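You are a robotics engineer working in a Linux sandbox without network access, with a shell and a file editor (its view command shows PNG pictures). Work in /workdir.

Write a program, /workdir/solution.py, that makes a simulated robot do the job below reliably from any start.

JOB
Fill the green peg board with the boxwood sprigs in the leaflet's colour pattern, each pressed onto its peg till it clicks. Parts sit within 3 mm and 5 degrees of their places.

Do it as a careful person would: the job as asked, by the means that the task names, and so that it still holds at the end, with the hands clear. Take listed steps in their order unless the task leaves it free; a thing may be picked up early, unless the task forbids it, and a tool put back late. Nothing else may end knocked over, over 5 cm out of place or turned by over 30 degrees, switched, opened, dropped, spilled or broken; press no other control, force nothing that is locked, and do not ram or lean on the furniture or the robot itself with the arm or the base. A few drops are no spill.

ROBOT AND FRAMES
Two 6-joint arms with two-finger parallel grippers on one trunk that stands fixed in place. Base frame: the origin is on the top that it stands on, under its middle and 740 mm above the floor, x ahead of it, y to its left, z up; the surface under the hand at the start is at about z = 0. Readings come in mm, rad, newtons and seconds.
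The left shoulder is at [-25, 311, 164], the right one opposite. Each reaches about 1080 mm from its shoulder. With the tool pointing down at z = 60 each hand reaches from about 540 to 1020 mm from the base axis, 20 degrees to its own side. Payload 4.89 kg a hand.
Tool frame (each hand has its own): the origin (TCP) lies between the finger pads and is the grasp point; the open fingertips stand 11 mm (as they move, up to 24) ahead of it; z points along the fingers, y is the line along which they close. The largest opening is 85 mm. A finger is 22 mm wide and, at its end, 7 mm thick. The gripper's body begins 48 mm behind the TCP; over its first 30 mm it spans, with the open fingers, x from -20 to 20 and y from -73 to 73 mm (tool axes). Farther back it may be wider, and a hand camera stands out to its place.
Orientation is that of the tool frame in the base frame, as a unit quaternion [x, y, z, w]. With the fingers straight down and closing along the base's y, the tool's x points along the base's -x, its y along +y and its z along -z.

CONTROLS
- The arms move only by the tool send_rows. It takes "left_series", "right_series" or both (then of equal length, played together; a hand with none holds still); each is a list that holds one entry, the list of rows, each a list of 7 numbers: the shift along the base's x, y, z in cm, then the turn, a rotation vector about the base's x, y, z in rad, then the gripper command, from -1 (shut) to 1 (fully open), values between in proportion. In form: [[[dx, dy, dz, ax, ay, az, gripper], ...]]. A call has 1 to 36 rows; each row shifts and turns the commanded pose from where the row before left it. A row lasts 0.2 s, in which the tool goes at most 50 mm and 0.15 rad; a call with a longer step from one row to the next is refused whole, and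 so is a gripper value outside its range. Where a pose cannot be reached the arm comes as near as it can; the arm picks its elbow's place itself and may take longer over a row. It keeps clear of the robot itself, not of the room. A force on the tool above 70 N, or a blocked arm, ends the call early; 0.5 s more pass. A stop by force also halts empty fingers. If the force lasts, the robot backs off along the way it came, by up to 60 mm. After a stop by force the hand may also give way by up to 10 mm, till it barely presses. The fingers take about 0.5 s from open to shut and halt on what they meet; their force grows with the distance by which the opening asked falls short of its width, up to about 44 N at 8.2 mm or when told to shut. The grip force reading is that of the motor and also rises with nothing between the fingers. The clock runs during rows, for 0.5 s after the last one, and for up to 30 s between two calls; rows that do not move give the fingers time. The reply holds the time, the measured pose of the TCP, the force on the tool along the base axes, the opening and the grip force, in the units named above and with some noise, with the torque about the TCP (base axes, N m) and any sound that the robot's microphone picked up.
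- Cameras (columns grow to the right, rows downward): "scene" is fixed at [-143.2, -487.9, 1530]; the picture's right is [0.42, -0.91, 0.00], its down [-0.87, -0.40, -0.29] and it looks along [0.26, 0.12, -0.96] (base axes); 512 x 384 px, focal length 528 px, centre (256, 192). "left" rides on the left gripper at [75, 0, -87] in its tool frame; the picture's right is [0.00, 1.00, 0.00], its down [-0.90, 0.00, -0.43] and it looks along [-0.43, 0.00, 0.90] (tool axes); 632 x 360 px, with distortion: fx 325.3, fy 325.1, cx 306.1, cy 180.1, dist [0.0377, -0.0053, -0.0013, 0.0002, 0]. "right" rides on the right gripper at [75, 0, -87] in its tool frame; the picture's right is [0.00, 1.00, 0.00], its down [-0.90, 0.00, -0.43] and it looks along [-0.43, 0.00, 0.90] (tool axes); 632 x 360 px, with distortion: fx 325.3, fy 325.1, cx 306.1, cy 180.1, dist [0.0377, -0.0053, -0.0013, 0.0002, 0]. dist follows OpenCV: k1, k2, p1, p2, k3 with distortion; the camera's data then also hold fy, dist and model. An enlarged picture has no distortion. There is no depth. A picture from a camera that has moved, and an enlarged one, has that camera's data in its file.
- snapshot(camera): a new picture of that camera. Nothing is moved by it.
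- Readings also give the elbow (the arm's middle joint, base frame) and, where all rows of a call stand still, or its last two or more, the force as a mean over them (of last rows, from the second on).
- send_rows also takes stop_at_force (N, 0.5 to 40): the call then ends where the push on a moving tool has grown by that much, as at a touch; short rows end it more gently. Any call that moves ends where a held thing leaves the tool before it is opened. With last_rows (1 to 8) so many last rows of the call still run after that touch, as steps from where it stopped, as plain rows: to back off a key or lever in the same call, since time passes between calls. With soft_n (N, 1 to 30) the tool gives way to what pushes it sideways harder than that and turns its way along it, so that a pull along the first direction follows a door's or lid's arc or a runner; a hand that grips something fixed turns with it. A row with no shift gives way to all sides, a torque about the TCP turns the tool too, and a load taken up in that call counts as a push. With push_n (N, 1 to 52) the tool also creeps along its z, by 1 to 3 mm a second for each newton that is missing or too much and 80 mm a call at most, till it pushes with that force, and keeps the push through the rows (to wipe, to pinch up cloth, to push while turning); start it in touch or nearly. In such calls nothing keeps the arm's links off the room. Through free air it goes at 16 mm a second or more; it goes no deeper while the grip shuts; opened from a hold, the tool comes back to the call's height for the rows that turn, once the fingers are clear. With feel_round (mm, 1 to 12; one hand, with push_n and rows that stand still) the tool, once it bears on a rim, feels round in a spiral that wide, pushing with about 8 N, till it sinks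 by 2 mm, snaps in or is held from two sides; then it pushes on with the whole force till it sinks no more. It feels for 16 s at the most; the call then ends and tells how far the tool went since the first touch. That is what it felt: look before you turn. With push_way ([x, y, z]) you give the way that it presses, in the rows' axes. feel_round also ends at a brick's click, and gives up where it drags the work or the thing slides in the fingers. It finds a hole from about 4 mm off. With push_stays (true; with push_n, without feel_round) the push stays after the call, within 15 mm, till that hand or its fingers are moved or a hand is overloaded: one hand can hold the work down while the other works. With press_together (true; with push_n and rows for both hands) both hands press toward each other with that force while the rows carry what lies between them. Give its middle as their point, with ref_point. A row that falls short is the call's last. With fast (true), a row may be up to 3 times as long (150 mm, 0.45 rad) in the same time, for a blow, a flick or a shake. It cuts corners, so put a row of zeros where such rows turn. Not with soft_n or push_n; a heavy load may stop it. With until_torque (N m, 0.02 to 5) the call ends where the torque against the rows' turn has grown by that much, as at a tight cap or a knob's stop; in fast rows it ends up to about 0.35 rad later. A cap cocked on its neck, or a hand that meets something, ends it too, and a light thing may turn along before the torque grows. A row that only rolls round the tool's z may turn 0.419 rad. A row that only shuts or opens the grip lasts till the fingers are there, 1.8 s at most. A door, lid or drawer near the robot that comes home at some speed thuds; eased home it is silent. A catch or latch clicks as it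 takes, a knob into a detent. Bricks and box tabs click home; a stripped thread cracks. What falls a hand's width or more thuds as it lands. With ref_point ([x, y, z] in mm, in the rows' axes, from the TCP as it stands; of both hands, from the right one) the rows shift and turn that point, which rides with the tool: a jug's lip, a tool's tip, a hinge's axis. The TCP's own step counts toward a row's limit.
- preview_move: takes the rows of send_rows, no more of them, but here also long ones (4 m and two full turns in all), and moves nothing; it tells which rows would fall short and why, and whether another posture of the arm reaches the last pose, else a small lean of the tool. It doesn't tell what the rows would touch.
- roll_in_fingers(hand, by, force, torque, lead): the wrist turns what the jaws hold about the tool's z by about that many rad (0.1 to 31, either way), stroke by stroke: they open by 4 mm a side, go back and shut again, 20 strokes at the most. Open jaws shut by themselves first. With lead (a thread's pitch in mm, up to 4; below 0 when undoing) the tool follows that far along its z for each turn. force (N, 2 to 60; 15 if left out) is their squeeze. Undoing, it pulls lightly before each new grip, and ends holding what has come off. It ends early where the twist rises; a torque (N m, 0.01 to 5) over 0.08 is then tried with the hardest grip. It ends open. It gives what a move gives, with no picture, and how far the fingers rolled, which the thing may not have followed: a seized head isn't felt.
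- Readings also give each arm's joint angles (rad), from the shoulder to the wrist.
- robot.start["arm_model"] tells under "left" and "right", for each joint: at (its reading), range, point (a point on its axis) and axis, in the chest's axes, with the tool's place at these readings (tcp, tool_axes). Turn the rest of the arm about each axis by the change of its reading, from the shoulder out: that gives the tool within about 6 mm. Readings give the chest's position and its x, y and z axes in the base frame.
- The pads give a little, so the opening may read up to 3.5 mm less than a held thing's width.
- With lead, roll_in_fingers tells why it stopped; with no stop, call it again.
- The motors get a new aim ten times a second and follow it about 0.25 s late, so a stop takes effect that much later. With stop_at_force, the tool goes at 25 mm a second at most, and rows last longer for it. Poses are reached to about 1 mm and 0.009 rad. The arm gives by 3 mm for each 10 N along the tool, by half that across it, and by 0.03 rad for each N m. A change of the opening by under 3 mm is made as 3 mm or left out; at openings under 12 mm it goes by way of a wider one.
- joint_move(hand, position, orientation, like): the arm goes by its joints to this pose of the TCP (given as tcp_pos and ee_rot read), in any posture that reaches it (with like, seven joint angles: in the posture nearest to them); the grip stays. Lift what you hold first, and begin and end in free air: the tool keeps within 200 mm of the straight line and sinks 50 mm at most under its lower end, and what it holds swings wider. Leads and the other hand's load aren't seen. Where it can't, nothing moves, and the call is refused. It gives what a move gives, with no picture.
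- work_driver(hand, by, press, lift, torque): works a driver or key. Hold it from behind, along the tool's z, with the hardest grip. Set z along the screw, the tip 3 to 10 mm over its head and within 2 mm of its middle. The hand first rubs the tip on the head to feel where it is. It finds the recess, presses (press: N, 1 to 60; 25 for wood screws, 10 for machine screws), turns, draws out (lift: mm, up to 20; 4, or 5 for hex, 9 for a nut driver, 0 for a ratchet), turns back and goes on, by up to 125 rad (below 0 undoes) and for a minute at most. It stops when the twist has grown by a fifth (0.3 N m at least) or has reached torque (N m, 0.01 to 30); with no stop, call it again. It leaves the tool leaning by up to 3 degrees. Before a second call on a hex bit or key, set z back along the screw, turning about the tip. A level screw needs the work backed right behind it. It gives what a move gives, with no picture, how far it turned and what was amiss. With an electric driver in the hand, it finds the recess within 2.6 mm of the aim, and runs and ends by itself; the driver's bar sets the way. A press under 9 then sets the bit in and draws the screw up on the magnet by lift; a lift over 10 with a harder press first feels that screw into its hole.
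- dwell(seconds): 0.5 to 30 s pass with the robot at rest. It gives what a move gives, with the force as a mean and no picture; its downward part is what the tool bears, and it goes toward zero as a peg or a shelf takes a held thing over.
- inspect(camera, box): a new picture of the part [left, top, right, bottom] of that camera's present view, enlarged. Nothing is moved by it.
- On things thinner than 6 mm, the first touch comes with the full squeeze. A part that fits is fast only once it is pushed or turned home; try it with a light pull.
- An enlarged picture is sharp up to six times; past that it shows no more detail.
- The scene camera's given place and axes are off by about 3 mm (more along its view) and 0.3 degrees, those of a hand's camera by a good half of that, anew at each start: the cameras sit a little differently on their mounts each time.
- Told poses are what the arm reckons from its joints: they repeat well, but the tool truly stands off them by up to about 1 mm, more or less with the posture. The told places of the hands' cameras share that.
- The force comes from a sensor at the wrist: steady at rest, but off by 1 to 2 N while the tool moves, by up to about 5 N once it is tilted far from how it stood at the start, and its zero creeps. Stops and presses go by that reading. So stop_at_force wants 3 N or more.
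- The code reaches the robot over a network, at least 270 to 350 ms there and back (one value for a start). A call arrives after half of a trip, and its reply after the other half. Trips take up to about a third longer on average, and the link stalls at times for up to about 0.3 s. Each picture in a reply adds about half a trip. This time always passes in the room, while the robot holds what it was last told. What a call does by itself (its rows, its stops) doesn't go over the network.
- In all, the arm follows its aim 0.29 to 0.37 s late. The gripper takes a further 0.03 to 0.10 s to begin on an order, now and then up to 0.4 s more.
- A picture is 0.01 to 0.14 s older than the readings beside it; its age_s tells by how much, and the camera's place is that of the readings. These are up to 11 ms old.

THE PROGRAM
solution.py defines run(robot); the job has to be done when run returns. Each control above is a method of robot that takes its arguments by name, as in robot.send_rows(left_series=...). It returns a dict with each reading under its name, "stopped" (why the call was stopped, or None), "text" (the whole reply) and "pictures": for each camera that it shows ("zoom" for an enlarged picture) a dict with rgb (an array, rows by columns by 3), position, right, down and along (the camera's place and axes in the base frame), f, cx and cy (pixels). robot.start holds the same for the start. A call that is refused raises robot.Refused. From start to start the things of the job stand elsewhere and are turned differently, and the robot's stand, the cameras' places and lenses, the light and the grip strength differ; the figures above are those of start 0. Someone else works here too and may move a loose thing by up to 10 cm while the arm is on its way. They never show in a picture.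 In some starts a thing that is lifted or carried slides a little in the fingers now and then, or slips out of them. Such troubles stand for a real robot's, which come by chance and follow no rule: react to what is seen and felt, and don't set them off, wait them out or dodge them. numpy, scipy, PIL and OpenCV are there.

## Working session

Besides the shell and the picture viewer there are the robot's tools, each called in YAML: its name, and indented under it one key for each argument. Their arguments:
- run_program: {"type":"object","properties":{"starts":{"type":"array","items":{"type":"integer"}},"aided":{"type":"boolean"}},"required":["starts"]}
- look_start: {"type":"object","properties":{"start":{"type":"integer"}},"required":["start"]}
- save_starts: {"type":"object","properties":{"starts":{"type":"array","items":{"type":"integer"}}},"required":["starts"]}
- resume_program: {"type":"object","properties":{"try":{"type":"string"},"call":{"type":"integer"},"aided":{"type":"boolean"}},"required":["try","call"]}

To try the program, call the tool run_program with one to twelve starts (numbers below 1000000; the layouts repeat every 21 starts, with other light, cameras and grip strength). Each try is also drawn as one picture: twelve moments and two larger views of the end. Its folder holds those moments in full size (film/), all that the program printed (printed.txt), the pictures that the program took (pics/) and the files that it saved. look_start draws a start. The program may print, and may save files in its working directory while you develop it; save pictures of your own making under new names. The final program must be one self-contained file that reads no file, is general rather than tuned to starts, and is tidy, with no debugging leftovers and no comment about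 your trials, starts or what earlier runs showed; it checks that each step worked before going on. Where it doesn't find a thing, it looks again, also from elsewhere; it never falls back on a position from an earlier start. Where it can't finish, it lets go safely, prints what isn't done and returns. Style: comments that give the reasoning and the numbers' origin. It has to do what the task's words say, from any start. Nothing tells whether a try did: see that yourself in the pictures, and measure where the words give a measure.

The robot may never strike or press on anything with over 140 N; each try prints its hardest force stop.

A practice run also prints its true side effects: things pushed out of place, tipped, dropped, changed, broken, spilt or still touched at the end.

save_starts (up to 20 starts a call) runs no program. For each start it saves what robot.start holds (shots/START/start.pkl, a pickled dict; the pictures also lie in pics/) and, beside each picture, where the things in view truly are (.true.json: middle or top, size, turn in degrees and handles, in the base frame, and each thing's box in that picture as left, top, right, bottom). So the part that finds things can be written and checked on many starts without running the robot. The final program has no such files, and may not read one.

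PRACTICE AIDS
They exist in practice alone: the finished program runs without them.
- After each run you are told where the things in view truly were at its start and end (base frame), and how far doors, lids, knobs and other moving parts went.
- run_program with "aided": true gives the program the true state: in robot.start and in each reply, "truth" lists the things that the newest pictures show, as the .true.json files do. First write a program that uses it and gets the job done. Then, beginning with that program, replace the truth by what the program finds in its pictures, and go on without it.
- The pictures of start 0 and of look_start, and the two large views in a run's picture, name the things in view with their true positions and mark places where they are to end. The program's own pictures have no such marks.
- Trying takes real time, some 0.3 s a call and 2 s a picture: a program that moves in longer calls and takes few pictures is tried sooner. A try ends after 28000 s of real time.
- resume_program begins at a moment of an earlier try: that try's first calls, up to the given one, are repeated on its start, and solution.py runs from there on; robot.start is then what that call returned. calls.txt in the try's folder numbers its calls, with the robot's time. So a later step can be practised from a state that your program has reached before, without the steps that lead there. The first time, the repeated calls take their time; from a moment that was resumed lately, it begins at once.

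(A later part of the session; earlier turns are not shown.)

```bash
cd /workdir; sed -n '421,$p' src/c_job.py; cat src/z_debug.py
```

```text
        searches = [lambda: None] + [lambda poses=poses: self.note_survey(self.survey(poses)) for poses in SURVEYS]
        searches += [lambda place=place: self.gather(place) for place in [self.board.place] + self.blanks[-3:]]
        for search in searches:
            search()
            sprigs = [sprig for sprig in self.sprigs if sprig.colour == colour and sprig.failures < 4]
            if sprigs:
                return min(sprigs, key=lambda sprig: (
                    sprig.failures, not self.has_room(sprig.place, lean), -sprig.score))
        return None

    def fetch(self, sprig, colour, lean):
        """Take a sprig, centred; one in a tight corner is first moved to where there is room."""
        for _ in range(2):
            if not (self.look_closely(sprig) and sprig.colour == colour):
                break
            plan = (self.approach(self.crossed_grips(sprig.place, 0, lean))
                    or self.approach([pose] for pose in self.grips(sprig.place, 0, self.any_leans(sprig.place))))
            if not (plan and self.take(sprig, *plan)):
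                # It may have been moved just now, or lie tipped over.
                self.sprigs.remove(sprig)
                again = self.stand_up(at_height(sprig.place, SPRIG_HEIGHT / 2))
                if again:
                    again.failures = sprig.failures + 1
                else:
                    self.blanks.append(sprig.place)
                return False
            if len(plan[1]) == 2:
                return True
            if not self.put_aside(sprig, lean):
                return False
        sprig.failures += 1
        return False

    # ---- Fallen sprigs

    def strays_round(self, point, views, half, step):
        strays = find_strays(views, self.board, self.leaflet, self.standing(), point, half, step)
        return [stray for stray in strays if self.arm.radius(stray.middle) > 100]       # not the arm's base

    def righting_lean(self, stray, yaw, lean):
        """The lean that turns a stray most nearly upright once it is gripped like this. The camera
        limits it to 28 degrees one way, and the knuckles to 50 the other."""
        turn = np.arctan2(-stray.axis[:2] @ heading(yaw), stray.axis[2])
        return np.clip(lean + turn, -LEANS[2], max(LEANS[4], lean))

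    def crowding(self, point, yaw):
        """By how much the open fingers round a point would cut into standing sprigs or the board."""
        fingers = point[:2] + np.outer((-1, 1), (BODY_OPENING / 2 + 5) * heading(yaw + np.pi / 2))
        feet = self.standing()
        tips = point[2] - (FINGERTIPS - PADS[2]) - feet[:, 2]
        radii = np.interp(tips, (SHOULDER - 6, SHOULDER + 2, SPRIG_HEIGHT, SPRIG_HEIGHT + 6),
                          (SPRIG_RADIUS, TOP_WIDTH / 2, TOP_WIDTH / 2, -FINGER_HALF_WIDTH))
        cuts = radii + FINGER_HALF_WIDTH - np.linalg.norm(fingers[:, None] - feet[:, :2], axis=-1)
        edge = FINGER_HALF_WIDTH - self.board.distance(fingers).min() if point[2] < BOARD_TOP + 12 else 0
        return max(cuts.max(initial=0), min(edge, 6))

    def body_grips(self, stray, failed):
        """Clear poses that grip a stray round its middle: first those with room for the hand,
        and of these first those from which it can be turned best. Yaws that failed come last."""
        bearing = self.arm.bearing(stray.middle)
        yaws = range(-180, 150, 15) if self.arm.radius(stray.middle) > TURNING_ROOM else (-5, 10, 25)
        ranked = []
        for yaw, lean in product(bearing + np.radians(yaws), np.r_[LEANS, -LEANS[1:3]]):
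            pose = np.r_[stray.middle - tool_turn(yaw, lean).apply(PADS - foot_in_tool(lean)), yaw, lean]
            # At the arm's base the pads can only get to the stray's outer side.
            short = max(1 - self.room_to_base(pose, lean), 0)
            pose[:2] += short * heading(bearing)
            if short < SPRIG_RADIUS and self.is_clear(pose) and self.brushing(pose) < SPRIG_RADIUS:
                turn = tool_turn(yaw, self.righting_lean(stray, yaw, lean)) * tool_turn(yaw, lean).inv()
                tilt = np.arccos(np.clip(turn.apply(stray.axis)[2], -1, 1))
                trouble = self.crowding(stray.middle, yaw) + self.brushing(pose) + short
                ranked.append(((sum(abs(np.sin(yaw - other)) < 0.4 for other in failed), trouble // 4,
                                tilt + abs(lean) / 10 + abs(yaw - bearing) / 100), pose))
        ranked.sort(key=lambda entry: entry[0])
        return ([pose] for _, pose in ranked if self.is_clear_along(raised(pose, CARRY), [pose]))

    def lift(self, stray, path, pose, lean):
        """Pick up a stray that is to be put down with this lean."""
        arm = self.arm
        arm.opening = BODY_OPENING
        if self.travel(path):
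            if not arm.move([pose], step=4, stop_at_force=5):
                arm.move([raised(arm.pose, arm.pose[2] + 5)])       # the fingers reach farther as they shut
            unloaded, gripped = arm.support(), arm.pose
            if arm.grip(0) > 13:
                tcp, turn = arm.measured()
                middle = turn.inv().apply(stray.middle - tcp) * (1, 0, 1)
                arm.move([raised(gripped, gripped[2] + 6)], step=2)
                # A sprig weighs next to nothing: a pull means that the fingers hold the board too.
                if unloaded - arm.support() < 2:
                    self.foot = middle + tool_turn(0, lean).inv().apply([0, 0, -SPRIG_HEIGHT / 2])
                    self.draw_from_base(stray.middle)
                    return True
                arm.move([gripped], step=2)
        self.back_off()
        return False

    def stand_up(self, point):
        """See how the sprig at a point lies, and turn it till it stands on the table; gives it then.

        One that lies on its top takes two rounds, since the hand turns it by 78 degrees at most."""
        failed = []
        for _ in range(8):
            views = self.stereo_views(point, HOVER + max(point[2] - 40, 0))
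            strays = [stray for stray in self.strays_round(point, views, 70, 0.8)
                      if np.linalg.norm((stray.middle - point)[:2]) < 50]
            if not strays:
                return None
            stray = min(strays, key=lambda stray: np.linalg.norm(stray.middle - point))
            if self.board.distance(stray.middle[:2]) < 15:
                stray.axis = np.array([0.0, 0.0, 1.0])      # among pegs it may lie anyhow: move it first
            elif stray.axis[2] == 1:
                self.sprigs.append(Sprig(stray.middle[:2], colour_at(views[0], stray.middle), 1.0))
                return self.sprigs[-1]
            plan = self.approach(self.body_grips(stray, failed), above=45)
            if plan is None:
                return None
            path, (pose,) = plan
            lean = self.righting_lean(stray, *pose[3:])
            if self.lift(stray, path, pose, lean):
                place, failed = self.put_down(lean), []
                if place is None:
                    return None
                point = at_height(place, SPRIG_HEIGHT / 2)
            else:
                point, failed = stray.middle, failed + [pose[3]]
        return None

    def gather(self, place):
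        """Stand up the sprigs round a place that are not on the lists; whether there were any."""
        point = at_height(place, SPRIG_HEIGHT / 2)
        views = self.stereo_views(point, HIGH - 60)
        # If the board has moved, the sprigs on it must not be taken for strays.
        if self.board.distance(place) < 200:
            board = self.fit_board(self.board, views, 6, calibrate=False)
            if board is None:
                self.find_board_again()
        return any([self.stand_up(stray.middle) for stray in self.strays_round(point, views, 200, 2.0)])

    def recover(self):
        """Look for what slipped out of the fingers. A sprig may roll nearly 200 mm."""
        for _ in range(5):
            if self.falls:
                place = self.falls.pop()
                self.robot.dwell(seconds=2)
                for shift in [0] + [170 * heading(k * np.pi / 2) for k in range(4)]:
                    if self.gather(place + shift) or self.falls:
                        break

    # ---- Pressing on

    def stance(self, peg):
        """The yaw and the least lean with which the hand can work at a peg, with room to search."""
        return self.arm.bearing(peg) + np.radians(10), self.leans_for(peg)[0]

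    def sight_peg(self, index, lean):
        """Where a peg is, seen past the held sprig from nearly the posture of the press.

        The arm's own error of up to 1 mm is then the same in the picture as in the press."""
        for attempt in range(3):
            peg = self.board.pegs()[index]
            yaw = self.stance(peg)[0]
            pose = sighting(at_height(peg, BOARD_TOP), HOVER, yaw, min(lean, LEANS[2]), np.radians(10))
            view = self.view_from(pose)
            if not self.still_holds():
                return None
            place = view and find_peg(view, peg, 8)
            if place is not None:
                if np.linalg.norm(place - peg) > 2:
                    self.board = self.fit_board(self.board, [view], 10, calibrate=False) or self.board
                return place
            if attempt < 2:
                self.find_board_again()
        return None

    def feel_for_peg(self, place, yaw, lean):
        """Lower the sprig till its socket has taken the peg's tip; the pose there, or None."""
        arm = self.arm
        unloaded = arm.support()
        tip = PEG_TOP
        for offset in SEARCH:
            above = pose_at(place + offset, tip + 4, yaw, lean)
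            if not (arm.move([raised(arm.pose, above[2]), above], step=3) and self.still_holds()):
                return None
            above[:2] += place + offset - arm.where(self.foot)[:2]
            # 4.5 mm down, a sprig that stands on the peg's tip bears 8 to 15 N, one that is on it none.
            if not (arm.move([above, raised(above, tip - 4.5)], step=1.5) and self.still_holds()):
                return None
            load = arm.support() - unloaded
            if load < 4 or "snap" in arm.sounds:
                return arm.pose
            # A sprig that has slid down in the fingers meets the tip sooner.
            tip = max(PEG_TOP, arm.pose[2] + load / STIFFNESS)
        return None

    def press_home(self, pose):
        """Press harder step by step till the click, then ease off."""
        arm = self.arm
        for depth in range(2, 24, 3):
            if "snap" in arm.sounds or arm.support() > PRESS_LIMIT:
                break
            if not arm.move([raised(pose, BOARD_TOP - depth)], step=2):
                break
        arm.move([raised(pose, arm.pose[2] + max(arm.support(), 0) / STIFFNESS)], step=3)

    def plant(self, index, lean):
        """Put the held sprig on a peg; whether it clicked."""
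        place = self.sight_peg(index, lean)
        if place is None:
            return False
        yaw = self.stance(place)[0]
        above = pose_at(place, PEG_TOP + 14, yaw, lean)
        self.arm.sounds = ""
        if not (self.travel(self.route(above, then=[raised(above, BOARD_TOP)])) and self.still_holds()):
            return False
        pose = self.feel_for_peg(place, yaw, lean)
        if pose is not None:
            self.press_home(pose)
        if "snap" not in self.arm.sounds:
            return False
        self.filled.add(index)
        self.back_off()
        return True

    def fill(self, index):
        colour = self.pattern[index]
        for _ in range(12):
            lean = self.stance(self.board.pegs()[index])[1]
            sprig = self.choose(colour, lean)
            if sprig is None:
                return
            if self.fetch(sprig, colour, lean):
                if self.plant(index, lean):
                    return
                sprig.failures += 1
                if self.still_holds() and self.put_aside(sprig, lean):
                    self.gather(self.board.pegs()[index])       # something may lie in the way
            self.recover()

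    def is_seated(self, index, views):
        """Whether stereo pictures show a top at a peg, of the right colour and at the right height.

        A seated top reads 42 mm over the board; one that stood on the peg's tip would read 53."""
        if len(views) < 3:
            return False
        peg = self.board.pegs()[index]
        points, agreement = relief(views, peg, 20, 1.0)
        top = (np.linalg.norm(points[..., :2] - peg, axis=-1) < 8) & (agreement > 0.3)
        return (top.sum() > 20 and abs(np.median(points[top][:, 2]) - BOARD_TOP - 42) < 7
                and colour_at(views[0], at_height(peg, BOARD_TOP + SPRIG_HEIGHT / 2)) == self.pattern[index])

    def check_board(self):
        """Look over the planted sprigs, closely where in doubt, and strike off those that fail."""
        for last_look in (False, True):
            views = self.stereo_views(at_height(self.board.place, BOARD_TOP + SHOULDER), HIGH - 100)
            doubtful = [index for index in self.filled if not self.is_seated(index, views)]
            if len(doubtful) < len(self.filled) / 2 or last_look:
                break
            self.find_board_again()
        for index in doubtful:
            if not self.is_seated(index, self.stereo_views(at_height(self.board.pegs()[index], PEG_TOP + SHOULDER), HOVER + 30)):
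                self.filled.remove(index)

    # ---- The whole job

    def prepare(self):
        left = Arm(self.robot, "left")
        # Turned this far to its own side, not even its shoulder stands over the work.
        parked = pose_at(left.base + (150, 520), HIGH, 0, 0)
        if not (left.arrive([raised(left.pose, HIGH), parked]) and self.arm.arrive([raised(self.arm.pose, HIGH)])):
            raise GiveUp("the hands could not be raised")
        middle = self.view_from(self.survey_pose(*SURVEYS[0][0]))
        if middle is None:
            raise GiveUp("the hand could not get over the table")
        self.gain = grey_gain(middle.picture)
        self.read_leaflet()
        views = [View(middle.picture, self.gain, self.mount)] + self.survey(SURVEYS[0][1:])
        if not self.set_up(views):
            views = self.survey(SURVEYS[1])
            if not self.set_up(views):
                raise GiveUp("the board and its pegs were not found")
        for view in views:
            view.set_mount(self.mount)
        self.note_survey(views)
        self.make_room()

    def work(self):
        self.prepare()
        # The leaflet's steps go from the rarest colour to the commonest. Within a colour the near
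        # pegs come last, since sprigs on them bar the way to the table beside the arm's base.
        order = sorted(range(len(PEGS)), key=lambda index: (
            self.pattern.count(self.pattern[index]), -self.arm.radius(self.board.pegs()[index])))
        for _ in range(2):
            for index in order:
                if index not in self.filled:
                    self.fill(index)
            self.check_board()
            if len(self.filled) == len(PEGS):
                return
            self.blanks.clear()
            for sprig in self.sprigs:
                sprig.failures = 0

    def finish(self):
        """Set down whatever is still held, and take the open hand away from the work."""
        if self.still_holds():
            self.arm.move([raised(self.arm.pose, -GRIP_HEIGHT)], step=5, stop_at_force=6)
        self.back_off()
        self.arm.opening = FULLY_OPEN
        self.travel(self.route(self.survey_pose(*SURVEYS[0][0])))


def run(robot):
    job = Job(robot)
    try:
        job.work()
    except (GiveUp, robot.Refused) as reason:
        print(f"Stopped: {reason}.")
    job.finish()
    if len(job.filled) < len(PEGS):
        print(f"Not done: {len(PEGS) - len(job.filled)} of the {len(PEGS)} pegs have no sprig.")


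# ======== dev only
import functools as _ft, time as _time
np.set_printoptions(suppress=True,precision=2,linewidth=200)
_N=[0]; _depth=[0]; _last=[None]
class _Proxy:
    def __init__(s,r): s.r=r; s.start=r.start; s.Refused=r.Refused
    def __getattr__(s,name):
        f=getattr(s.r,name)
        def g(**kw):
            r=f(**kw); _N[0]+=1
            if name=='send_rows':
                _last[0]=r
                print('   '*_depth[0]+f"#{_N[0]} t={r['time_s']} n={len(list(kw.values())[0][0])}",r['right_tcp_pos'],'F',r['right_wrist_force'],'T',r['right_torque'],'w',r['right_grip_width'],r.get('heard') or '', ('STOP '+str(r['stopped'])) if r['stopped'] else '')
            elif name=='preview_move':
                t=str(r.get('right hand would fall short',''))
                if t: print('   '*_depth[0]+f"#{_N[0]} preview",t[t.find('('):][:90])
            else:
                print('   '*_depth[0]+f"#{_N[0]}",name)
            if 'truth' in r and name in ('snapshot','send_rows') and _last[0]:
                p=np.array(_last[0]['right_tcp_pos']); th=r['truth']['things'] if isinstance(r['truth'],dict) else r['truth']
                th=[t for t in th if t['name']=='boxwood sprig']
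                if th:
                    t=min(th,key=lambda t:np.linalg.norm(t['centre']-p)); print('   '*_depth[0]+'  TRUE',t['centre'],'tilt',t['tilt'],'yaw',t['yaw'])
            return r
        return g
def _short(v):
    if isinstance(v,Sprig): return f"{v.colour}{v.place} s={v.score:.2f} f={v.failures}"
    if isinstance(v,Stray): return f'stray{v.middle} tilt {np.degrees(np.arccos(v.axis[2])):.0f} az {np.degrees(np.arctan2(v.axis[1],v.axis[0])):.0f}'
    if isinstance(v,(View,Job)) or hasattr(v,'__next__'): return type(v).__name__
    if isinstance(v,(list,tuple)): return '['+', '.join(_short(x) for x in v[:20])+']'
    if isinstance(v,float): return f'{v:.2f}'
    return str(v)
def _trace(name):
    f=getattr(Job,name)
    @_ft.wraps(f)
    def g(self,*a,**k):
        print('   '*_depth[0]+'>',name,*[_short(x) for x in a]); _depth[0]+=1
        try: r=f(self,*a,**k)
        finally: _depth[0]-=1
        extra=''
        if name=='look_closely': extra=_short(a[0])
        if name=='take' and r: extra=str(self.foot-foot_in_tool(self.arm.pose[4]))+' pose '+str(self.arm.pose)
        if name=='sight_peg' and r is not None: extra='dev '+str(r-self.board.pegs()[a[0]])
        if name=='prepare': extra=f"{self.board} {self.leaflet} mount {self.mount[:3]} {np.degrees(self.mount[3:])} {''.join(c[0] for c in self.pattern)} n={len(self.sprigs)} "+_short(self.sprigs)
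        print('   '*_depth[0]+'<',name,_short(r),extra); return r
    setattr(Job,name,g)
for _n in ('prepare fill choose fetch look_closely take put_down plant sight_peg feel_for_peg press_home find_board_again set_up fit_board '
           'make_room stand_up check_board gather lift strays_round is_seated finish').split():
    if hasattr(Job,_n): _trace(_n)
_run=run
def run(robot):
    t=_time.time()
    try: _run(_Proxy(robot))
    finally: print('REAL',round(_time.time()-t),'cpu',round(_time.process_time())); print(' '*2500)
```

```bash
cd /workdir; ls runs | tail -30; cat tmp/x10.py; cat tmp/pl.py; grep -n "feel_for_peg None" runs/0{26,28,33}_*/printed.txt
```

```text
026_start70
027_start2
027_start5
027_start7
028_start64
028_start66
028_start67
028_start69
028_start71
028_start72
028_start73
028_start91
029_start43
030_start43
031_start42
032_start74
032_start76
033_start75
033_start77
033_start78
033_start79
033_start80
033_start81
033_start82
033_start83
033_start95
033_start97
034_start78
035_start67
036_start83
def run(robot):
    r=robot.snapshot(camera='right'); robot.inspect(camera='right',box=[216,140,396,330])
    p=np.array(robot.start['right_tcp_pos']); R=Rotation.from_quat(robot.start['right_ee_rot'])
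    th=r['truth']['things'] if isinstance(r['truth'],dict) else r['truth']
    t=min([t for t in th if t['name']=='boxwood sprig'],key=lambda t:np.linalg.norm(t['centre']-p))
    print('HELD',t,R.inv().apply(t['centre']-p).round(1))
import re,glob,sys,numpy as np
ins=[];mis=[];fals=[]
for f in sys.argv[1:]:
    L=[l.strip() for l in open(f+'/printed.txt')]
    i=0
    while i<len(L):
        if L[i].startswith('> feel_for_peg'):
            k=i-1
            while ' F [' not in L[k]: k-=1
            F=lambda t: float(re.search(r'F \[.*?, .*?, (.*?)\]',t)[1]); Z=lambda t: float(re.search(r'n=\d+ \[.*?, .*?, (.*?)\]',t)[1])
            f0=F(L[k]); j=i+1; rows=[]
            while not L[j].startswith('< feel'):
                if ' F [' in L[j]: rows.append(L[j])
                j+=1
            pr=[(round(F(b)-f0,1),round(Z(a)-Z(b),1)) for a,b in zip(rows[::2],rows[1::2])]
            e=j
            while not L[e].startswith('< plant'): e+=1
            if 'None' in L[j]: mis+=pr
            else:
                mis+=pr[:-1]; (ins if 'True' in L[e] else fals).append(pr[-1])
            i=j
        i+=1
ins=np.array(ins);mis=np.array(mis)
print(len(ins),'in: load top',np.sort(ins[:,0])[-12:],'sink low',np.sort(ins[:,1])[:12])
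print(len(mis),'miss: load low',np.sort(mis[:,0])[:12],'sink top',np.sort(mis[:,1])[-12:]); print('false',fals)
runs/028_start67/printed.txt:246:      < feel_for_peg None 
runs/033_start75/printed.txt:404:      < feel_for_peg None 
runs/033_start78/printed.txt:279:      < feel_for_peg None 
runs/033_start78/printed.txt:878:      < feel_for_peg None 
runs/033_start83/printed.txt:422:      < feel_for_peg None 
```

```bash
cd /workdir; sed -n 195,250p runs/028_start67/printed.txt | cut -c1-170; echo ------; sed -n 352,406p runs/033_start75/printed.txt | cut -c1-170
```

```text
         #139 t=237.9 n=14 [434.0, -626.0, 56.6] F [0.8, -0.6, 0.0] T [0.07, 0.13, 0.01] w 38.4  
         #140 t=239.4 n=2 [434.0, -626.0, 56.8] F [1.1, -0.3, 0.4] T [0.04, 0.18, 0.0] w 16.8  
      < take True [-0.12 -0.    0.3 ] pose [ 434.   -626.      0.     -0.33    0.  ]
   < fetch True 
   > plant 8 0.00
      > sight_peg 8 0.00
         #142 t=243.5 n=14 [359.7, -409.9, 141.9] F [0.9, -0.8, -0.5] T [0.14, 0.12, 0.01] w 16.8  
         #143 snapshot
         > fit_board Board(place=array([ 323.43, -445.45]), yaw=np.float64(-0.0010332687134100185)) [View] 10
         < fit_board Board(place=array([ 322.77, -447.57]), yaw=np.float64(0.0024666566495498395)) 
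      < sight_peg [ 322.7  -419.06] dev [-0.  -0.2]
      #145 t=246.4 n=6 [322.0, -419.0, 97.2] F [0.8, -0.3, -0.4] T [0.06, 0.13, 0.01] w 16.8  
      > feel_for_peg [ 322.7  -419.06] 0.18 0.00
         #146 t=248.7 n=7 [323.0, -418.6, 87.7] F [0.6, -0.3, 0.1] T [0.05, 0.09, 0.01] w 16.8  
         #147 t=251.4 n=9 [323.2, -419.9, 83.6] F [-1.6, 0.0, 11.6] T [0.21, 0.23, 0.02] w 16.8  
         #148 t=253.6 n=6 [325.1, -418.7, 87.7] F [0.7, -0.5, -0.5] T [0.09, 0.11, 0.0] w 16.8  
         #149 t=256.3 n=9 [325.6, -419.6, 83.4] F [-1.4, 0.5, 11.9] T [0.23, 0.28, 0.02] w 16.8  
         #150 t=258.4 n=6 [324.2, -416.9, 87.3] F [0.9, -1.3, -0.3] T [0.21, 0.14, 0.0] w 16.8  
         #151 t=261.1 n=9 [324.1, -416.8, 83.5] F [-2.0, 0.9, 11.9] T [0.19, 0.3, 0.0] w 16.8  
         #152 t=263.2 n=6 [321.9, -417.2, 87.7] F [0.6, -1.2, 0.0] T [0.18, 0.1, 0.01] w 16.8  
         #153 t=266.0 n=9 [321.6, -416.7, 83.6] F [-2.2, 1.0, 11.8] T [0.13, 0.24, 0.01] w 16.8  
         #154 t=268.1 n=6 [320.7, -419.0, 87.7] F [1.4, -0.9, -0.5] T [0.13, 0.22, 0.0] w 16.8  
         #155 t=270.8 n=9 [320.3, -419.2, 83.4] F [-2.5, 0.5, 11.9] T [0.21, 0.23, 0.02] w 16.8  
         #156 t=272.9 n=6 [321.6, -421.1, 87.4] F [1.2, -0.4, -0.8] T [0.07, 0.18, 0.01] w 16.4  
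         #157 t=275.6 n=9 [321.7, -421.1, 83.6] F [-2.2, 0.4, 12.2] T [0.19, 0.27, 0.02] w 16.4  
         #158 t=277.7 n=6 [323.7, -420.7, 87.8] F [0.6, -0.6, -0.9] T [0.1, 0.09, 0.01] w 16.4  
         #159 t=280.4 n=9 [324.2, -422.0, 83.4] F [-1.8, 0.8, 11.4] T [0.18, 0.32, 0.02] w 16.4  
         #160 t=282.8 n=7 [327.0, -419.4, 87.8] F [1.2, -0.5, -0.2] T [0.08, 0.18, 0.01] w 16.4  
         #161 t=285.5 n=9 [328.3, -418.7, 83.6] F [-1.8, 1.3, 12.3] T [0.18, 0.32, -0.01] w 16.4  
         #162 t=287.6 n=6 [327.0, -416.8, 87.4] F [0.5, -0.8, -0.3] T [0.12, 0.09, 0.01] w 16.4  
         #163 t=290.3 n=9 [326.6, -417.1, 83.5] F [-1.8, 0.9, 12.4] T [0.2, 0.31, 0.0] w 16.4  
         #164 t=292.5 n=6 [325.2, -415.1, 87.4] F [1.1, -0.1, -0.2] T [0.02, 0.17, 0.0] w 16.4  
         #165 t=295.2 n=9 [325.4, -415.3, 83.5] F [-2.5, 1.3, 11.6] T [0.14, 0.24, -0.01] w 16.4  
         #166 t=297.3 n=6 [322.8, -414.6, 87.7] F [0.7, -0.6, -0.4] T [0.12, 0.12, 0.01] w 16.4  
         #167 t=300.0 n=9 [323.0, -414.6, 83.4] F [-2.3, 0.6, 11.8] T [0.22, 0.24, 0.01] w 16.4  
         #168 t=302.2 n=6 [320.7, -415.0, 87.5] F [0.9, -0.8, -0.1] T [0.13, 0.13, 0.0] w 16.4  
         #169 t=304.9 n=9 [320.4, -415.1, 83.7] F [-1.9, 1.1, 12.5] T [0.13, 0.27, 0.0] w 16.4  
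         #170 t=307.0 n=6 [318.2, -416.7, 87.5] F [0.8, -0.1, -0.4] T [0.03, 0.12, 0.0] w 16.4  
         #171 t=309.7 n=9 [319.8, -417.0, 83.5] F [-2.2, 0.4, 12.2] T [0.21, 0.28, 0.0] w 16.4  
         #172 t=311.9 n=6 [317.8, -419.0, 87.5] F [0.6, -0.3, -0.5] T [0.07, 0.1, 0.01] w 16.4  
         #173 t=314.6 n=9 [319.2, -419.3, 83.6] F [-2.6, 0.5, 12.2] T [0.21, 0.23, 0.01] w 16.4  
         #174 t=316.7 n=6 [318.3, -421.3, 87.7] F [0.7, -0.8, -0.3] T [0.14, 0.11, 0.0] w 16.4  
         #175 t=319.4 n=9 [319.7, -421.4, 83.5] F [-2.8, 0.4, 12.2] T [0.23, 0.21, 0.01] w 16.4  
         #176 t=321.5 n=6 [320.1, -423.2, 87.7] F [1.1, -0.5, -0.5] T [0.08, 0.18, 0.01] w 16.4  
         #177 t=324.2 n=9 [321.4, -423.3, 83.2] F [-2.2, 0.0, 12.8] T [0.26, 0.26, 0.03] w 16.4  
         #178 t=326.4 n=6 [322.6, -424.1, 87.4] F [1.3, -1.0, -0.1] T [0.15, 0.19, 0.01] w 16.4  
         #179 t=329.1 n=9 [322.6, -423.1, 83.5] F [-1.8, 0.6, 11.5] T [0.19, 0.32, 0.0] w 16.4  
         #180 t=331.2 n=6 [324.8, -422.8, 87.4] F [0.8, -0.5, -0.8] T [0.09, 0.14, -0.02] w 16.4  
         #181 t=333.9 n=9 [325.9, -423.8, 83.1] F [-2.2, 0.8, 12.9] T [0.18, 0.26, 0.02] w 16.4  
         #182 t=336.0 n=6 [327.0, -421.7, 87.6] F [0.9, -0.9, -0.5] T [0.15, 0.13, 0.0] w 16.4  
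         #183 t=338.8 n=9 [326.9, -421.4, 83.1] F [-1.8, 0.8, 12.7] T [0.18, 0.35, 0.01] w 16.4  
      < feel_for_peg None 
   < plant False 
   > put_down 0.00 0.00
      #185 t=342.1 n=10 [319.3, -260.3, 131.9] F [0.5, -0.4, 0.0] T [0.08, 0.07, -0.02] w 16.4  
      #186 t=346.4 n=17 [320.1, -260.4, 56.3] F [1.2, -0.3, 0.3] T [0.09, 0.13, 0.02] w 16.4  STOP stopped in row 17 (right hand): the force on the tool changed by as muc
------
         #235 t=447.7 n=2 [321.0, -56.0, 56.1] F [0.3, -0.1, 0.3] T [0.02, 0.04, 0.03] w 38.0  
         #236 t=451.6 n=14 [320.8, -56.0, 56.0] F [0.6, 0.1, 0.4] T [-0.01, 0.08, 0.04] w 38.0  
         #237 t=453.3 n=2 [321.3, -55.7, 56.6] F [0.2, -0.5, 0.3] T [0.06, 0.01, 0.02] w 16.7  
      < take True [ 0.29 -0.    0.1 ] pose [321.   -56.     0.     1.12   0.  ]
   < fetch True 
   > plant 3 0.00
      > sight_peg 3 0.00
         #239 t=459.3 n=23 [456.5, -531.3, 142.2] F [0.2, 0.0, 0.1] T [0.0, 0.03, 0.03] w 16.7  
         #240 snapshot
         > fit_board Board(place=array([ 324.75, -441.5 ]), yaw=np.float64(9.164244376764794e-05)) [View] 10
         < fit_board Board(place=array([ 325.15, -437.91]), yaw=np.float64(-0.003724666207355664)) 
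      < sight_peg [ 419.09 -524.97] dev [-0.13 -0.61]
      #242 t=462.5 n=6 [418.5, -524.4, 97.9] F [0.6, 0.1, 0.3] T [0.01, 0.08, 0.04] w 16.7  
      > feel_for_peg [ 419.09 -524.97] -0.11 0.00
         #243 t=465.0 n=7 [418.7, -525.1, 88.1] F [0.4, 0.1, 0.4] T [-0.01, 0.06, 0.02] w 16.7  
         #244 t=467.9 n=9 [419.7, -524.6, 83.6] F [-1.7, 1.8, 11.9] T [0.04, 0.19, 0.03] w 16.7  
         #245 t=470.2 n=6 [421.2, -525.2, 87.6] F [0.2, 0.2, -0.5] T [-0.03, 0.01, 0.01] w 16.7  
         #246 t=473.1 n=9 [422.2, -524.9, 83.7] F [-1.7, 1.6, 11.4] T [0.09, 0.21, 0.02] w 16.7  
         #247 t=475.3 n=6 [420.4, -522.4, 87.9] F [0.6, -0.3, -0.1] T [0.05, 0.09, 0.02] w 16.7  
         #248 t=478.2 n=9 [420.4, -523.4, 83.6] F [-1.6, 2.2, 11.5] T [0.02, 0.19, 0.03] w 16.7  
         #249 t=480.5 n=6 [417.7, -522.5, 87.9] F [0.4, 0.0, -0.2] T [0.01, 0.06, 0.01] w 16.7  
         #250 t=483.4 n=9 [418.2, -523.1, 83.8] F [-2.1, 1.7, 11.7] T [0.07, 0.12, 0.03] w 16.7  
         #251 t=485.6 n=6 [417.0, -525.1, 87.3] F [0.6, 0.2, -0.2] T [-0.05, 0.1, 0.0] w 16.7  
         #252 t=488.4 n=9 [416.8, -525.0, 83.7] F [-1.7, 1.6, 11.4] T [0.05, 0.18, 0.02] w 16.7  
         #253 t=490.7 n=6 [417.7, -526.9, 87.6] F [0.2, 0.1, -0.2] T [-0.05, 0.03, 0.03] w 16.7  
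         #254 t=493.6 n=9 [418.0, -527.8, 83.5] F [-2.0, 1.3, 11.5] T [0.12, 0.16, 0.03] w 16.7  
         #255 t=495.8 n=6 [420.0, -526.8, 87.6] F [0.2, -0.2, -0.4] T [0.04, 0.01, 0.04] w 16.7  
         #256 t=498.7 n=9 [420.4, -527.7, 83.6] F [-1.5, 1.4, 11.7] T [0.08, 0.23, 0.03] w 16.7  
         #257 t=501.1 n=7 [423.6, -524.9, 87.8] F [0.5, -0.2, -0.2] T [0.02, 0.05, 0.01] w 16.7  
         #258 t=504.0 n=9 [424.2, -524.9, 83.5] F [-1.3, 1.5, 11.3] T [0.09, 0.24, 0.02] w 16.7  
         #259 t=506.2 n=6 [422.9, -522.6, 87.7] F [0.7, -0.1, -0.1] T [0.01, 0.08, 0.03] w 16.7  
         #260 t=509.1 n=9 [423.4, -523.2, 83.4] F [-1.6, 1.9, 11.4] T [0.09, 0.21, 0.0] w 16.7  
         #261 t=511.4 n=6 [421.4, -520.9, 87.6] F [0.4, -0.4, -0.1] T [0.08, 0.03, 0.01] w 16.7  
         #262 t=514.2 n=9 [421.2, -521.1, 83.6] F [-1.8, 1.9, 12.0] T [0.05, 0.16, 0.03] w 16.7  
         #263 t=516.5 n=6 [419.2, -520.4, 88.1] F [0.5, 0.1, 0.0] T [0.01, 0.07, 0.02] w 16.7  
         #264 t=519.4 n=9 [419.3, -520.3, 83.6] F [-1.8, 1.9, 11.7] T [0.03, 0.17, 0.01] w 16.7  
         #265 t=521.6 n=6 [417.3, -520.9, 87.4] F [0.7, 0.2, -0.3] T [0.0, 0.1, 0.0] w 16.7  
         #266 t=524.5 n=9 [416.6, -521.1, 83.6] F [-2.0, 2.1, 11.4] T [-0.01, 0.15, 0.01] w 16.7  
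         #267 t=526.8 n=6 [415.1, -522.0, 88.1] F [1.0, -0.1, -0.1] T [-0.01, 0.14, 0.02] w 16.7  
         #268 t=529.6 n=9 [415.5, -522.7, 83.6] F [-1.7, 1.7, 11.3] T [0.03, 0.18, 0.04] w 16.7  
         #269 t=531.9 n=6 [414.0, -524.6, 87.5] F [0.2, 0.0, 0.0] T [0.01, 0.04, 0.02] w 16.7  
         #270 t=534.8 n=9 [415.6, -525.2, 83.5] F [-2.1, 1.8, 11.7] T [0.03, 0.16, 0.05] w 16.7  
         #271 t=537.0 n=6 [415.7, -527.2, 88.1] F [0.2, 0.0, -0.2] T [-0.01, 0.06, 0.01] w 16.7  
         #272 t=539.9 n=9 [415.0, -527.3, 83.6] F [-2.0, 1.3, 11.3] T [0.1, 0.15, 0.04] w 16.7  
         #273 t=542.1 n=6 [416.9, -528.9, 87.9] F [0.5, 0.2, -0.5] T [-0.06, 0.09, 0.0] w 16.7  
         #274 t=545.0 n=9 [416.7, -528.9, 83.6] F [-1.6, 1.1, 11.7] T [0.12, 0.17, 0.03] w 16.7  
         #275 t=547.3 n=6 [419.4, -529.1, 87.5] F [0.5, 0.2, 0.0] T [-0.02, 0.06, 0.01] w 16.7  
         #276 t=550.2 n=9 [419.8, -529.9, 83.5] F [-1.8, 1.4, 11.8] T [0.09, 0.15, 0.02] w 16.7  
         #277 t=552.5 n=6 [421.8, -529.2, 87.4] F [0.5, -0.3, -0.1] T [0.02, 0.05, 0.01] w 16.7  
         #278 t=555.3 n=9 [421.7, -529.0, 83.4] F [-0.8, -0.6, 10.7] T [0.01, 0.16, 0.03] w 16.7  
         #279 t=557.6 n=6 [423.0, -526.6, 87.5] F [0.0, 0.1, -0.1] T [-0.01, 0.01, 0.03] w 16.7  
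         #280 t=560.4 n=9 [423.6, -528.0, 83.5] F [-1.7, 1.2, 11.6] T [0.14, 0.18, 0.05] w 16.7  
      < feel_for_peg None 
   < plant False 
   > put_down 0.00 0.00
```

```bash
cd /workdir; sed -n 228,282p runs/033_start78/printed.txt | cut -c1-170; echo ------; sed -n 372,424p runs/033_start83/printed.txt | cut -c1-170
```

```text
         #156 t=267.8 n=2 [141.4, -833.7, 56.8] F [0.5, 0.3, 0.6] T [-0.09, 0.06, -0.03] w 16.8  
         #157 t=269.3 n=2 [141.4, -833.7, 56.8] F [0.4, 0.6, -0.3] T [-0.07, 0.07, -0.03] w 38.0  
         #158 t=273.0 n=14 [141.3, -833.7, 56.6] F [0.4, 0.2, 0.2] T [-0.03, 0.04, -0.01] w 38.0  
         #159 t=274.5 n=2 [141.3, -833.7, 56.8] F [0.4, -0.1, 0.8] T [0.04, 0.07, -0.01] w 16.8  
      < take True [ 0.07 -0.    0.3 ] pose [ 141.  -833.     0.    -1.2    0. ]
   < fetch True 
   > plant 8 0.00
      > sight_peg 8 0.00
         #161 t=280.4 n=23 [364.0, -408.4, 142.0] F [-0.1, -0.4, -0.3] T [0.07, -0.03, -0.02] w 16.8  
         #162 snapshot
      < sight_peg [ 327.78 -415.6 ] dev [-0.01 -0.03]
      #164 t=283.4 n=6 [327.8, -415.8, 98.2] F [0.6, 0.4, -0.4] T [-0.06, 0.08, 0.02] w 16.8  
      > feel_for_peg [ 327.78 -415.6 ] 0.19 0.00
         #165 t=285.7 n=7 [328.0, -416.0, 88.3] F [0.1, -0.2, -0.4] T [0.04, 0.0, 0.0] w 16.8  
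         #166 t=288.4 n=9 [327.3, -414.9, 82.0] F [-1.2, 0.3, 5.9] T [0.04, 0.13, 0.01] w 16.8  
         #167 t=290.5 n=6 [330.7, -415.4, 88.1] F [0.4, 0.2, -0.5] T [-0.02, 0.04, -0.03] w 22.8  
         #168 t=293.2 n=9 [329.6, -416.0, 83.3] F [-1.6, 1.2, 11.5] T [0.06, 0.14, -0.03] w 22.8  
         #169 t=295.3 n=6 [329.1, -414.1, 88.1] F [-0.1, -0.1, -0.9] T [0.05, -0.01, -0.03] w 22.8  
         #170 t=298.1 n=9 [329.1, -412.8, 83.4] F [-1.8, 1.7, 11.9] T [0.04, 0.24, -0.03] w 22.8  
         #171 t=300.2 n=6 [327.0, -414.0, 88.0] F [0.5, 0.0, -0.2] T [0.02, 0.07, -0.03] w 22.8  
         #172 t=302.9 n=9 [326.6, -413.1, 83.2] F [-0.8, 0.6, 10.4] T [0.0, 0.05, -0.02] w 22.8  
         #173 t=304.9 n=6 [326.1, -415.5, 87.8] F [0.1, 0.2, -0.7] T [-0.01, 0.01, -0.01] w 22.8  
         #174 t=307.6 n=9 [325.0, -416.3, 83.3] F [-2.7, 1.5, 11.1] T [0.09, 0.19, -0.01] w 22.8  
         #175 t=309.8 n=6 [326.6, -418.2, 87.6] F [0.0, 0.5, -0.4] T [-0.08, -0.01, -0.02] w 22.8  
         #176 t=312.5 n=9 [326.8, -417.0, 83.3] F [-3.1, 1.4, 11.9] T [0.09, 0.17, 0.0] w 22.8  
         #177 t=314.6 n=6 [328.9, -418.0, 87.8] F [0.3, -0.4, -1.0] T [0.07, 0.02, -0.01] w 22.8  
         #178 t=317.3 n=9 [329.4, -417.2, 83.3] F [-1.7, 0.5, 8.8] T [0.13, 0.15, -0.01] w 22.8  
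         #179 t=319.6 n=7 [332.6, -415.3, 87.9] F [0.1, -0.1, -0.2] T [0.01, 0.02, -0.01] w 22.8  
         #180 t=322.4 n=9 [332.5, -415.3, 83.0] F [-1.7, 0.9, 8.9] T [0.05, 0.1, -0.02] w 22.8  
         #181 t=324.5 n=6 [332.0, -413.5, 87.9] F [0.4, -0.8, -0.7] T [0.14, 0.04, -0.02] w 22.8  
         #182 t=327.2 n=9 [331.9, -412.5, 82.9] F [-0.1, 2.7, 9.0] T [0.21, 0.12, -0.02] w 22.8  
         #183 t=329.3 n=6 [330.1, -412.0, 87.8] F [0.7, -0.4, -0.6] T [0.08, 0.08, -0.04] w 22.8  
         #184 t=332.0 n=9 [330.3, -410.8, 83.1] F [-1.3, 1.2, 8.8] T [0.02, 0.16, -0.01] w 22.8  
         #185 t=334.1 n=6 [327.7, -410.8, 88.1] F [0.7, 0.6, -1.3] T [-0.07, 0.09, -0.04] w 22.8  
         #186 t=336.8 n=9 [328.2, -410.9, 83.2] F [-2.1, 1.6, 9.3] T [0.0, 0.11, -0.03] w 22.8  
         #187 t=338.9 n=6 [325.4, -411.6, 87.9] F [0.0, -0.1, -0.7] T [0.01, -0.03, -0.03] w 22.8  
         #188 t=341.7 n=9 [325.8, -411.9, 83.3] F [-2.6, 0.9, 8.3] T [0.11, 0.08, -0.02] w 22.8  
         #189 t=343.8 n=6 [324.1, -413.2, 88.1] F [0.4, -0.1, -0.8] T [0.03, 0.05, -0.02] w 22.8  
         #190 t=346.5 n=9 [324.2, -413.1, 83.2] F [-2.6, 1.5, 11.6] T [0.05, 0.18, -0.02] w 22.8  
         #191 t=348.6 n=6 [323.0, -415.9, 88.1] F [0.4, -0.3, -0.7] T [0.06, 0.07, -0.03] w 22.8  
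         #192 t=351.3 n=9 [323.9, -415.0, 83.3] F [-3.3, 1.4, 11.7] T [0.1, 0.15, 0.01] w 22.8  
         #193 t=353.4 n=6 [323.7, -417.8, 88.3] F [0.1, 0.2, -0.6] T [-0.03, 0.02, -0.02] w 22.8  
         #194 t=356.2 n=9 [324.1, -417.6, 83.6] F [-3.4, 1.6, 11.6] T [0.07, 0.14, 0.01] w 22.8  
         #195 t=358.3 n=6 [325.4, -419.4, 87.8] F [0.7, 0.1, -1.0] T [-0.02, 0.07, -0.03] w 22.8  
         #196 t=361.0 n=9 [326.0, -420.0, 83.2] F [-3.3, 1.6, 12.0] T [0.06, 0.18, 0.0] w 22.8  
         #197 t=363.1 n=6 [327.3, -420.6, 88.1] F [0.6, -0.5, -0.4] T [0.06, 0.1, -0.03] w 22.8  
         #198 t=365.8 n=9 [328.2, -419.8, 83.1] F [-2.0, 0.9, 9.4] T [0.07, 0.15, 0.0] w 22.8  
         #199 t=367.9 n=6 [330.3, -419.7, 87.8] F [0.0, -0.4, -0.9] T [0.04, 0.0, -0.04] w 22.8  
         #200 t=370.7 n=9 [329.7, -419.4, 82.9] F [-1.7, 0.2, 9.3] T [0.15, 0.15, -0.02] w 22.8  
         #201 t=372.8 n=6 [331.6, -418.2, 88.3] F [0.4, -0.6, -0.8] T [0.08, 0.05, -0.04] w 22.8  
         #202 t=375.5 n=9 [332.0, -417.3, 82.7] F [-0.8, 0.5, 9.2] T [0.11, 0.22, -0.02] w 22.8  
      < feel_for_peg None 
   < plant False 
   > put_down 0.00 0.00
      #204 t=378.8 n=10 [340.4, -260.0, 132.1] F [0.8, -0.4, -0.3] T [0.04, 0.09, -0.03] w 22.8  
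------
         #242 t=437.3 n=2 [224.0, 133.5, 56.7] F [-0.6, -0.2, 0.6] T [0.01, -0.1, 0.0] w 38.0  
         #243 t=441.1 n=14 [224.0, 133.5, 56.5] F [-0.3, 0.1, 0.7] T [-0.02, -0.05, -0.01] w 38.0  
         #244 t=442.7 n=2 [224.0, 133.5, 56.8] F [-0.2, -0.3, 1.1] T [0.03, -0.07, -0.01] w 16.8  
      < take True [ 0.17 -0.    0.3 ] pose [224.   133.     0.     1.46   0.  ]
   < fetch True 
   > plant 0 0.00
      > sight_peg 0 0.00
         #246 t=449.0 n=24 [448.3, -340.3, 141.2] F [-0.7, -0.2, 0.0] T [0.03, -0.1, -0.01] w 16.8  
         #247 snapshot
      < sight_peg [ 413.64 -355.29] dev [ 0.12 -1.17]
      #249 t=451.9 n=6 [413.8, -355.0, 97.7] F [-0.3, -0.3, 0.3] T [0.03, -0.04, -0.02] w 16.8  
      > feel_for_peg [ 413.64 -355.29] 0.36 0.00
         #250 t=454.2 n=7 [413.5, -354.9, 87.4] F [-0.8, -0.3, 0.3] T [0.04, -0.13, 0.0] w 16.8  
         #251 t=457.1 n=9 [413.5, -355.0, 83.7] F [-3.6, 0.2, 14.6] T [0.06, 0.11, -0.01] w 17.1  
         #252 t=459.2 n=6 [415.4, -355.0, 87.3] F [-0.6, -0.2, 0.4] T [0.02, -0.1, -0.03] w 16.8  
         #253 t=462.0 n=9 [417.0, -354.5, 83.7] F [-3.1, 0.4, 12.0] T [0.03, 0.05, 0.0] w 16.8  
         #254 t=464.4 n=7 [414.7, -353.1, 87.1] F [-0.2, 0.0, 0.7] T [0.0, -0.04, -0.01] w 16.8  
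         #255 t=467.2 n=9 [415.1, -352.4, 83.7] F [-3.9, 0.7, 14.9] T [-0.01, 0.12, -0.02] w 17.1  
         #256 t=469.4 n=6 [412.3, -352.5, 87.9] F [-0.4, -0.3, 0.3] T [0.03, -0.05, 0.0] w 16.8  
         #257 t=472.2 n=9 [413.0, -353.1, 83.5] F [-3.2, 1.0, 11.9] T [-0.05, 0.05, 0.01] w 17.1  
         #258 t=474.4 n=6 [411.0, -354.8, 87.0] F [-0.2, -0.1, 0.6] T [-0.01, -0.02, -0.03] w 16.8  
         #259 t=477.1 n=9 [411.9, -355.3, 83.6] F [-3.4, 0.3, 12.3] T [0.02, 0.02, 0.0] w 17.1  
         #260 t=479.3 n=6 [412.0, -356.5, 87.4] F [-0.3, 0.4, 0.2] T [-0.08, -0.06, -0.01] w 16.8  
         #261 t=482.1 n=9 [412.9, -357.1, 83.6] F [-3.2, 0.6, 12.4] T [-0.02, 0.04, 0.03] w 16.8  
         #262 t=484.2 n=6 [414.6, -357.0, 87.6] F [-0.7, -0.1, 0.1] T [-0.03, -0.14, -0.01] w 16.8  
         #263 t=487.1 n=9 [415.2, -357.4, 83.2] F [-2.8, 0.2, 12.2] T [0.04, 0.09, 0.0] w 16.8  
         #264 t=489.5 n=7 [418.4, -354.8, 87.4] F [-0.5, -0.4, 0.3] T [0.05, -0.07, -0.02] w 16.8  
         #265 t=492.3 n=9 [418.5, -354.8, 83.4] F [-2.9, 0.9, 12.6] T [-0.05, 0.1, 0.01] w 16.8  
         #266 t=494.4 n=6 [417.9, -352.2, 87.6] F [-0.4, 0.0, 0.4] T [-0.02, -0.08, 0.0] w 16.8  
         #267 t=497.2 n=9 [417.8, -353.0, 83.3] F [-2.9, 0.5, 12.5] T [0.02, 0.11, 0.01] w 17.1  
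         #268 t=499.4 n=6 [415.6, -350.3, 87.4] F [-0.2, -0.2, 0.2] T [0.01, -0.03, 0.01] w 16.8  
         #269 t=502.1 n=9 [416.6, -351.1, 83.3] F [-3.2, 1.3, 11.8] T [-0.1, 0.06, -0.01] w 17.1  
         #270 t=504.5 n=7 [413.7, -349.9, 87.1] F [-0.3, -0.2, 0.2] T [0.01, -0.06, 0.0] w 16.8  
         #271 t=507.3 n=9 [413.5, -350.4, 83.4] F [-2.8, 0.6, 12.0] T [-0.03, 0.09, 0.03] w 16.8  
         #272 t=509.4 n=6 [411.1, -350.1, 87.2] F [-0.7, -0.1, 0.5] T [-0.01, -0.1, -0.01] w 16.8  
         #273 t=512.2 n=9 [411.3, -351.4, 83.5] F [-3.2, 0.5, 12.1] T [-0.01, 0.05, -0.01] w 17.1  
         #274 t=514.5 n=6 [409.9, -351.6, 87.3] F [-0.1, -0.4, 0.0] T [0.05, -0.02, -0.01] w 16.8  
         #275 t=517.2 n=9 [409.2, -353.1, 83.5] F [-3.4, 0.6, 11.8] T [-0.04, 0.03, 0.0] w 17.1  
         #276 t=519.4 n=6 [408.8, -353.8, 87.2] F [-0.9, 0.4, -0.1] T [-0.08, -0.12, -0.02] w 16.8  
         #277 t=522.2 n=9 [409.8, -355.7, 83.6] F [-3.4, 0.5, 11.8] T [0.0, 0.05, 0.01] w 17.1  
         #278 t=524.4 n=6 [409.0, -356.7, 87.3] F [-0.6, 0.2, 0.2] T [-0.04, -0.09, 0.0] w 16.8  
         #279 t=527.2 n=9 [410.5, -357.5, 83.5] F [-3.7, 0.4, 11.6] T [-0.01, 0.01, 0.02] w 16.8  
         #280 t=529.4 n=6 [411.4, -357.9, 87.2] F [-0.8, 0.1, 0.6] T [-0.06, -0.12, 0.02] w 16.8  
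         #281 t=532.1 n=9 [411.6, -359.5, 83.4] F [-3.7, 0.2, 12.2] T [0.01, 0.0, 0.02] w 16.8  
         #282 t=534.3 n=6 [414.0, -358.9, 87.6] F [-0.5, -0.3, 0.3] T [0.04, -0.07, 0.0] w 16.8  
         #283 t=537.0 n=9 [413.3, -359.8, 83.5] F [-3.4, 0.0, 11.8] T [0.05, -0.01, 0.02] w 16.8  
         #284 t=539.2 n=6 [415.6, -358.7, 87.6] F [-0.9, 0.1, 0.5] T [-0.02, -0.14, -0.02] w 16.8  
         #285 t=542.0 n=9 [416.7, -359.2, 83.5] F [-3.1, 0.0, 12.4] T [0.07, 0.06, -0.01] w 16.8  
         #286 t=544.2 n=6 [417.7, -357.2, 87.4] F [-1.0, 0.2, 0.4] T [-0.03, -0.18, -0.01] w 16.8  
         #287 t=547.0 n=9 [417.6, -357.3, 83.3] F [-3.2, 0.1, 12.0] T [0.06, 0.05, 0.0] w 16.8  
      < feel_for_peg None 
   < plant False 
   > put_down 0.00 0.00
```

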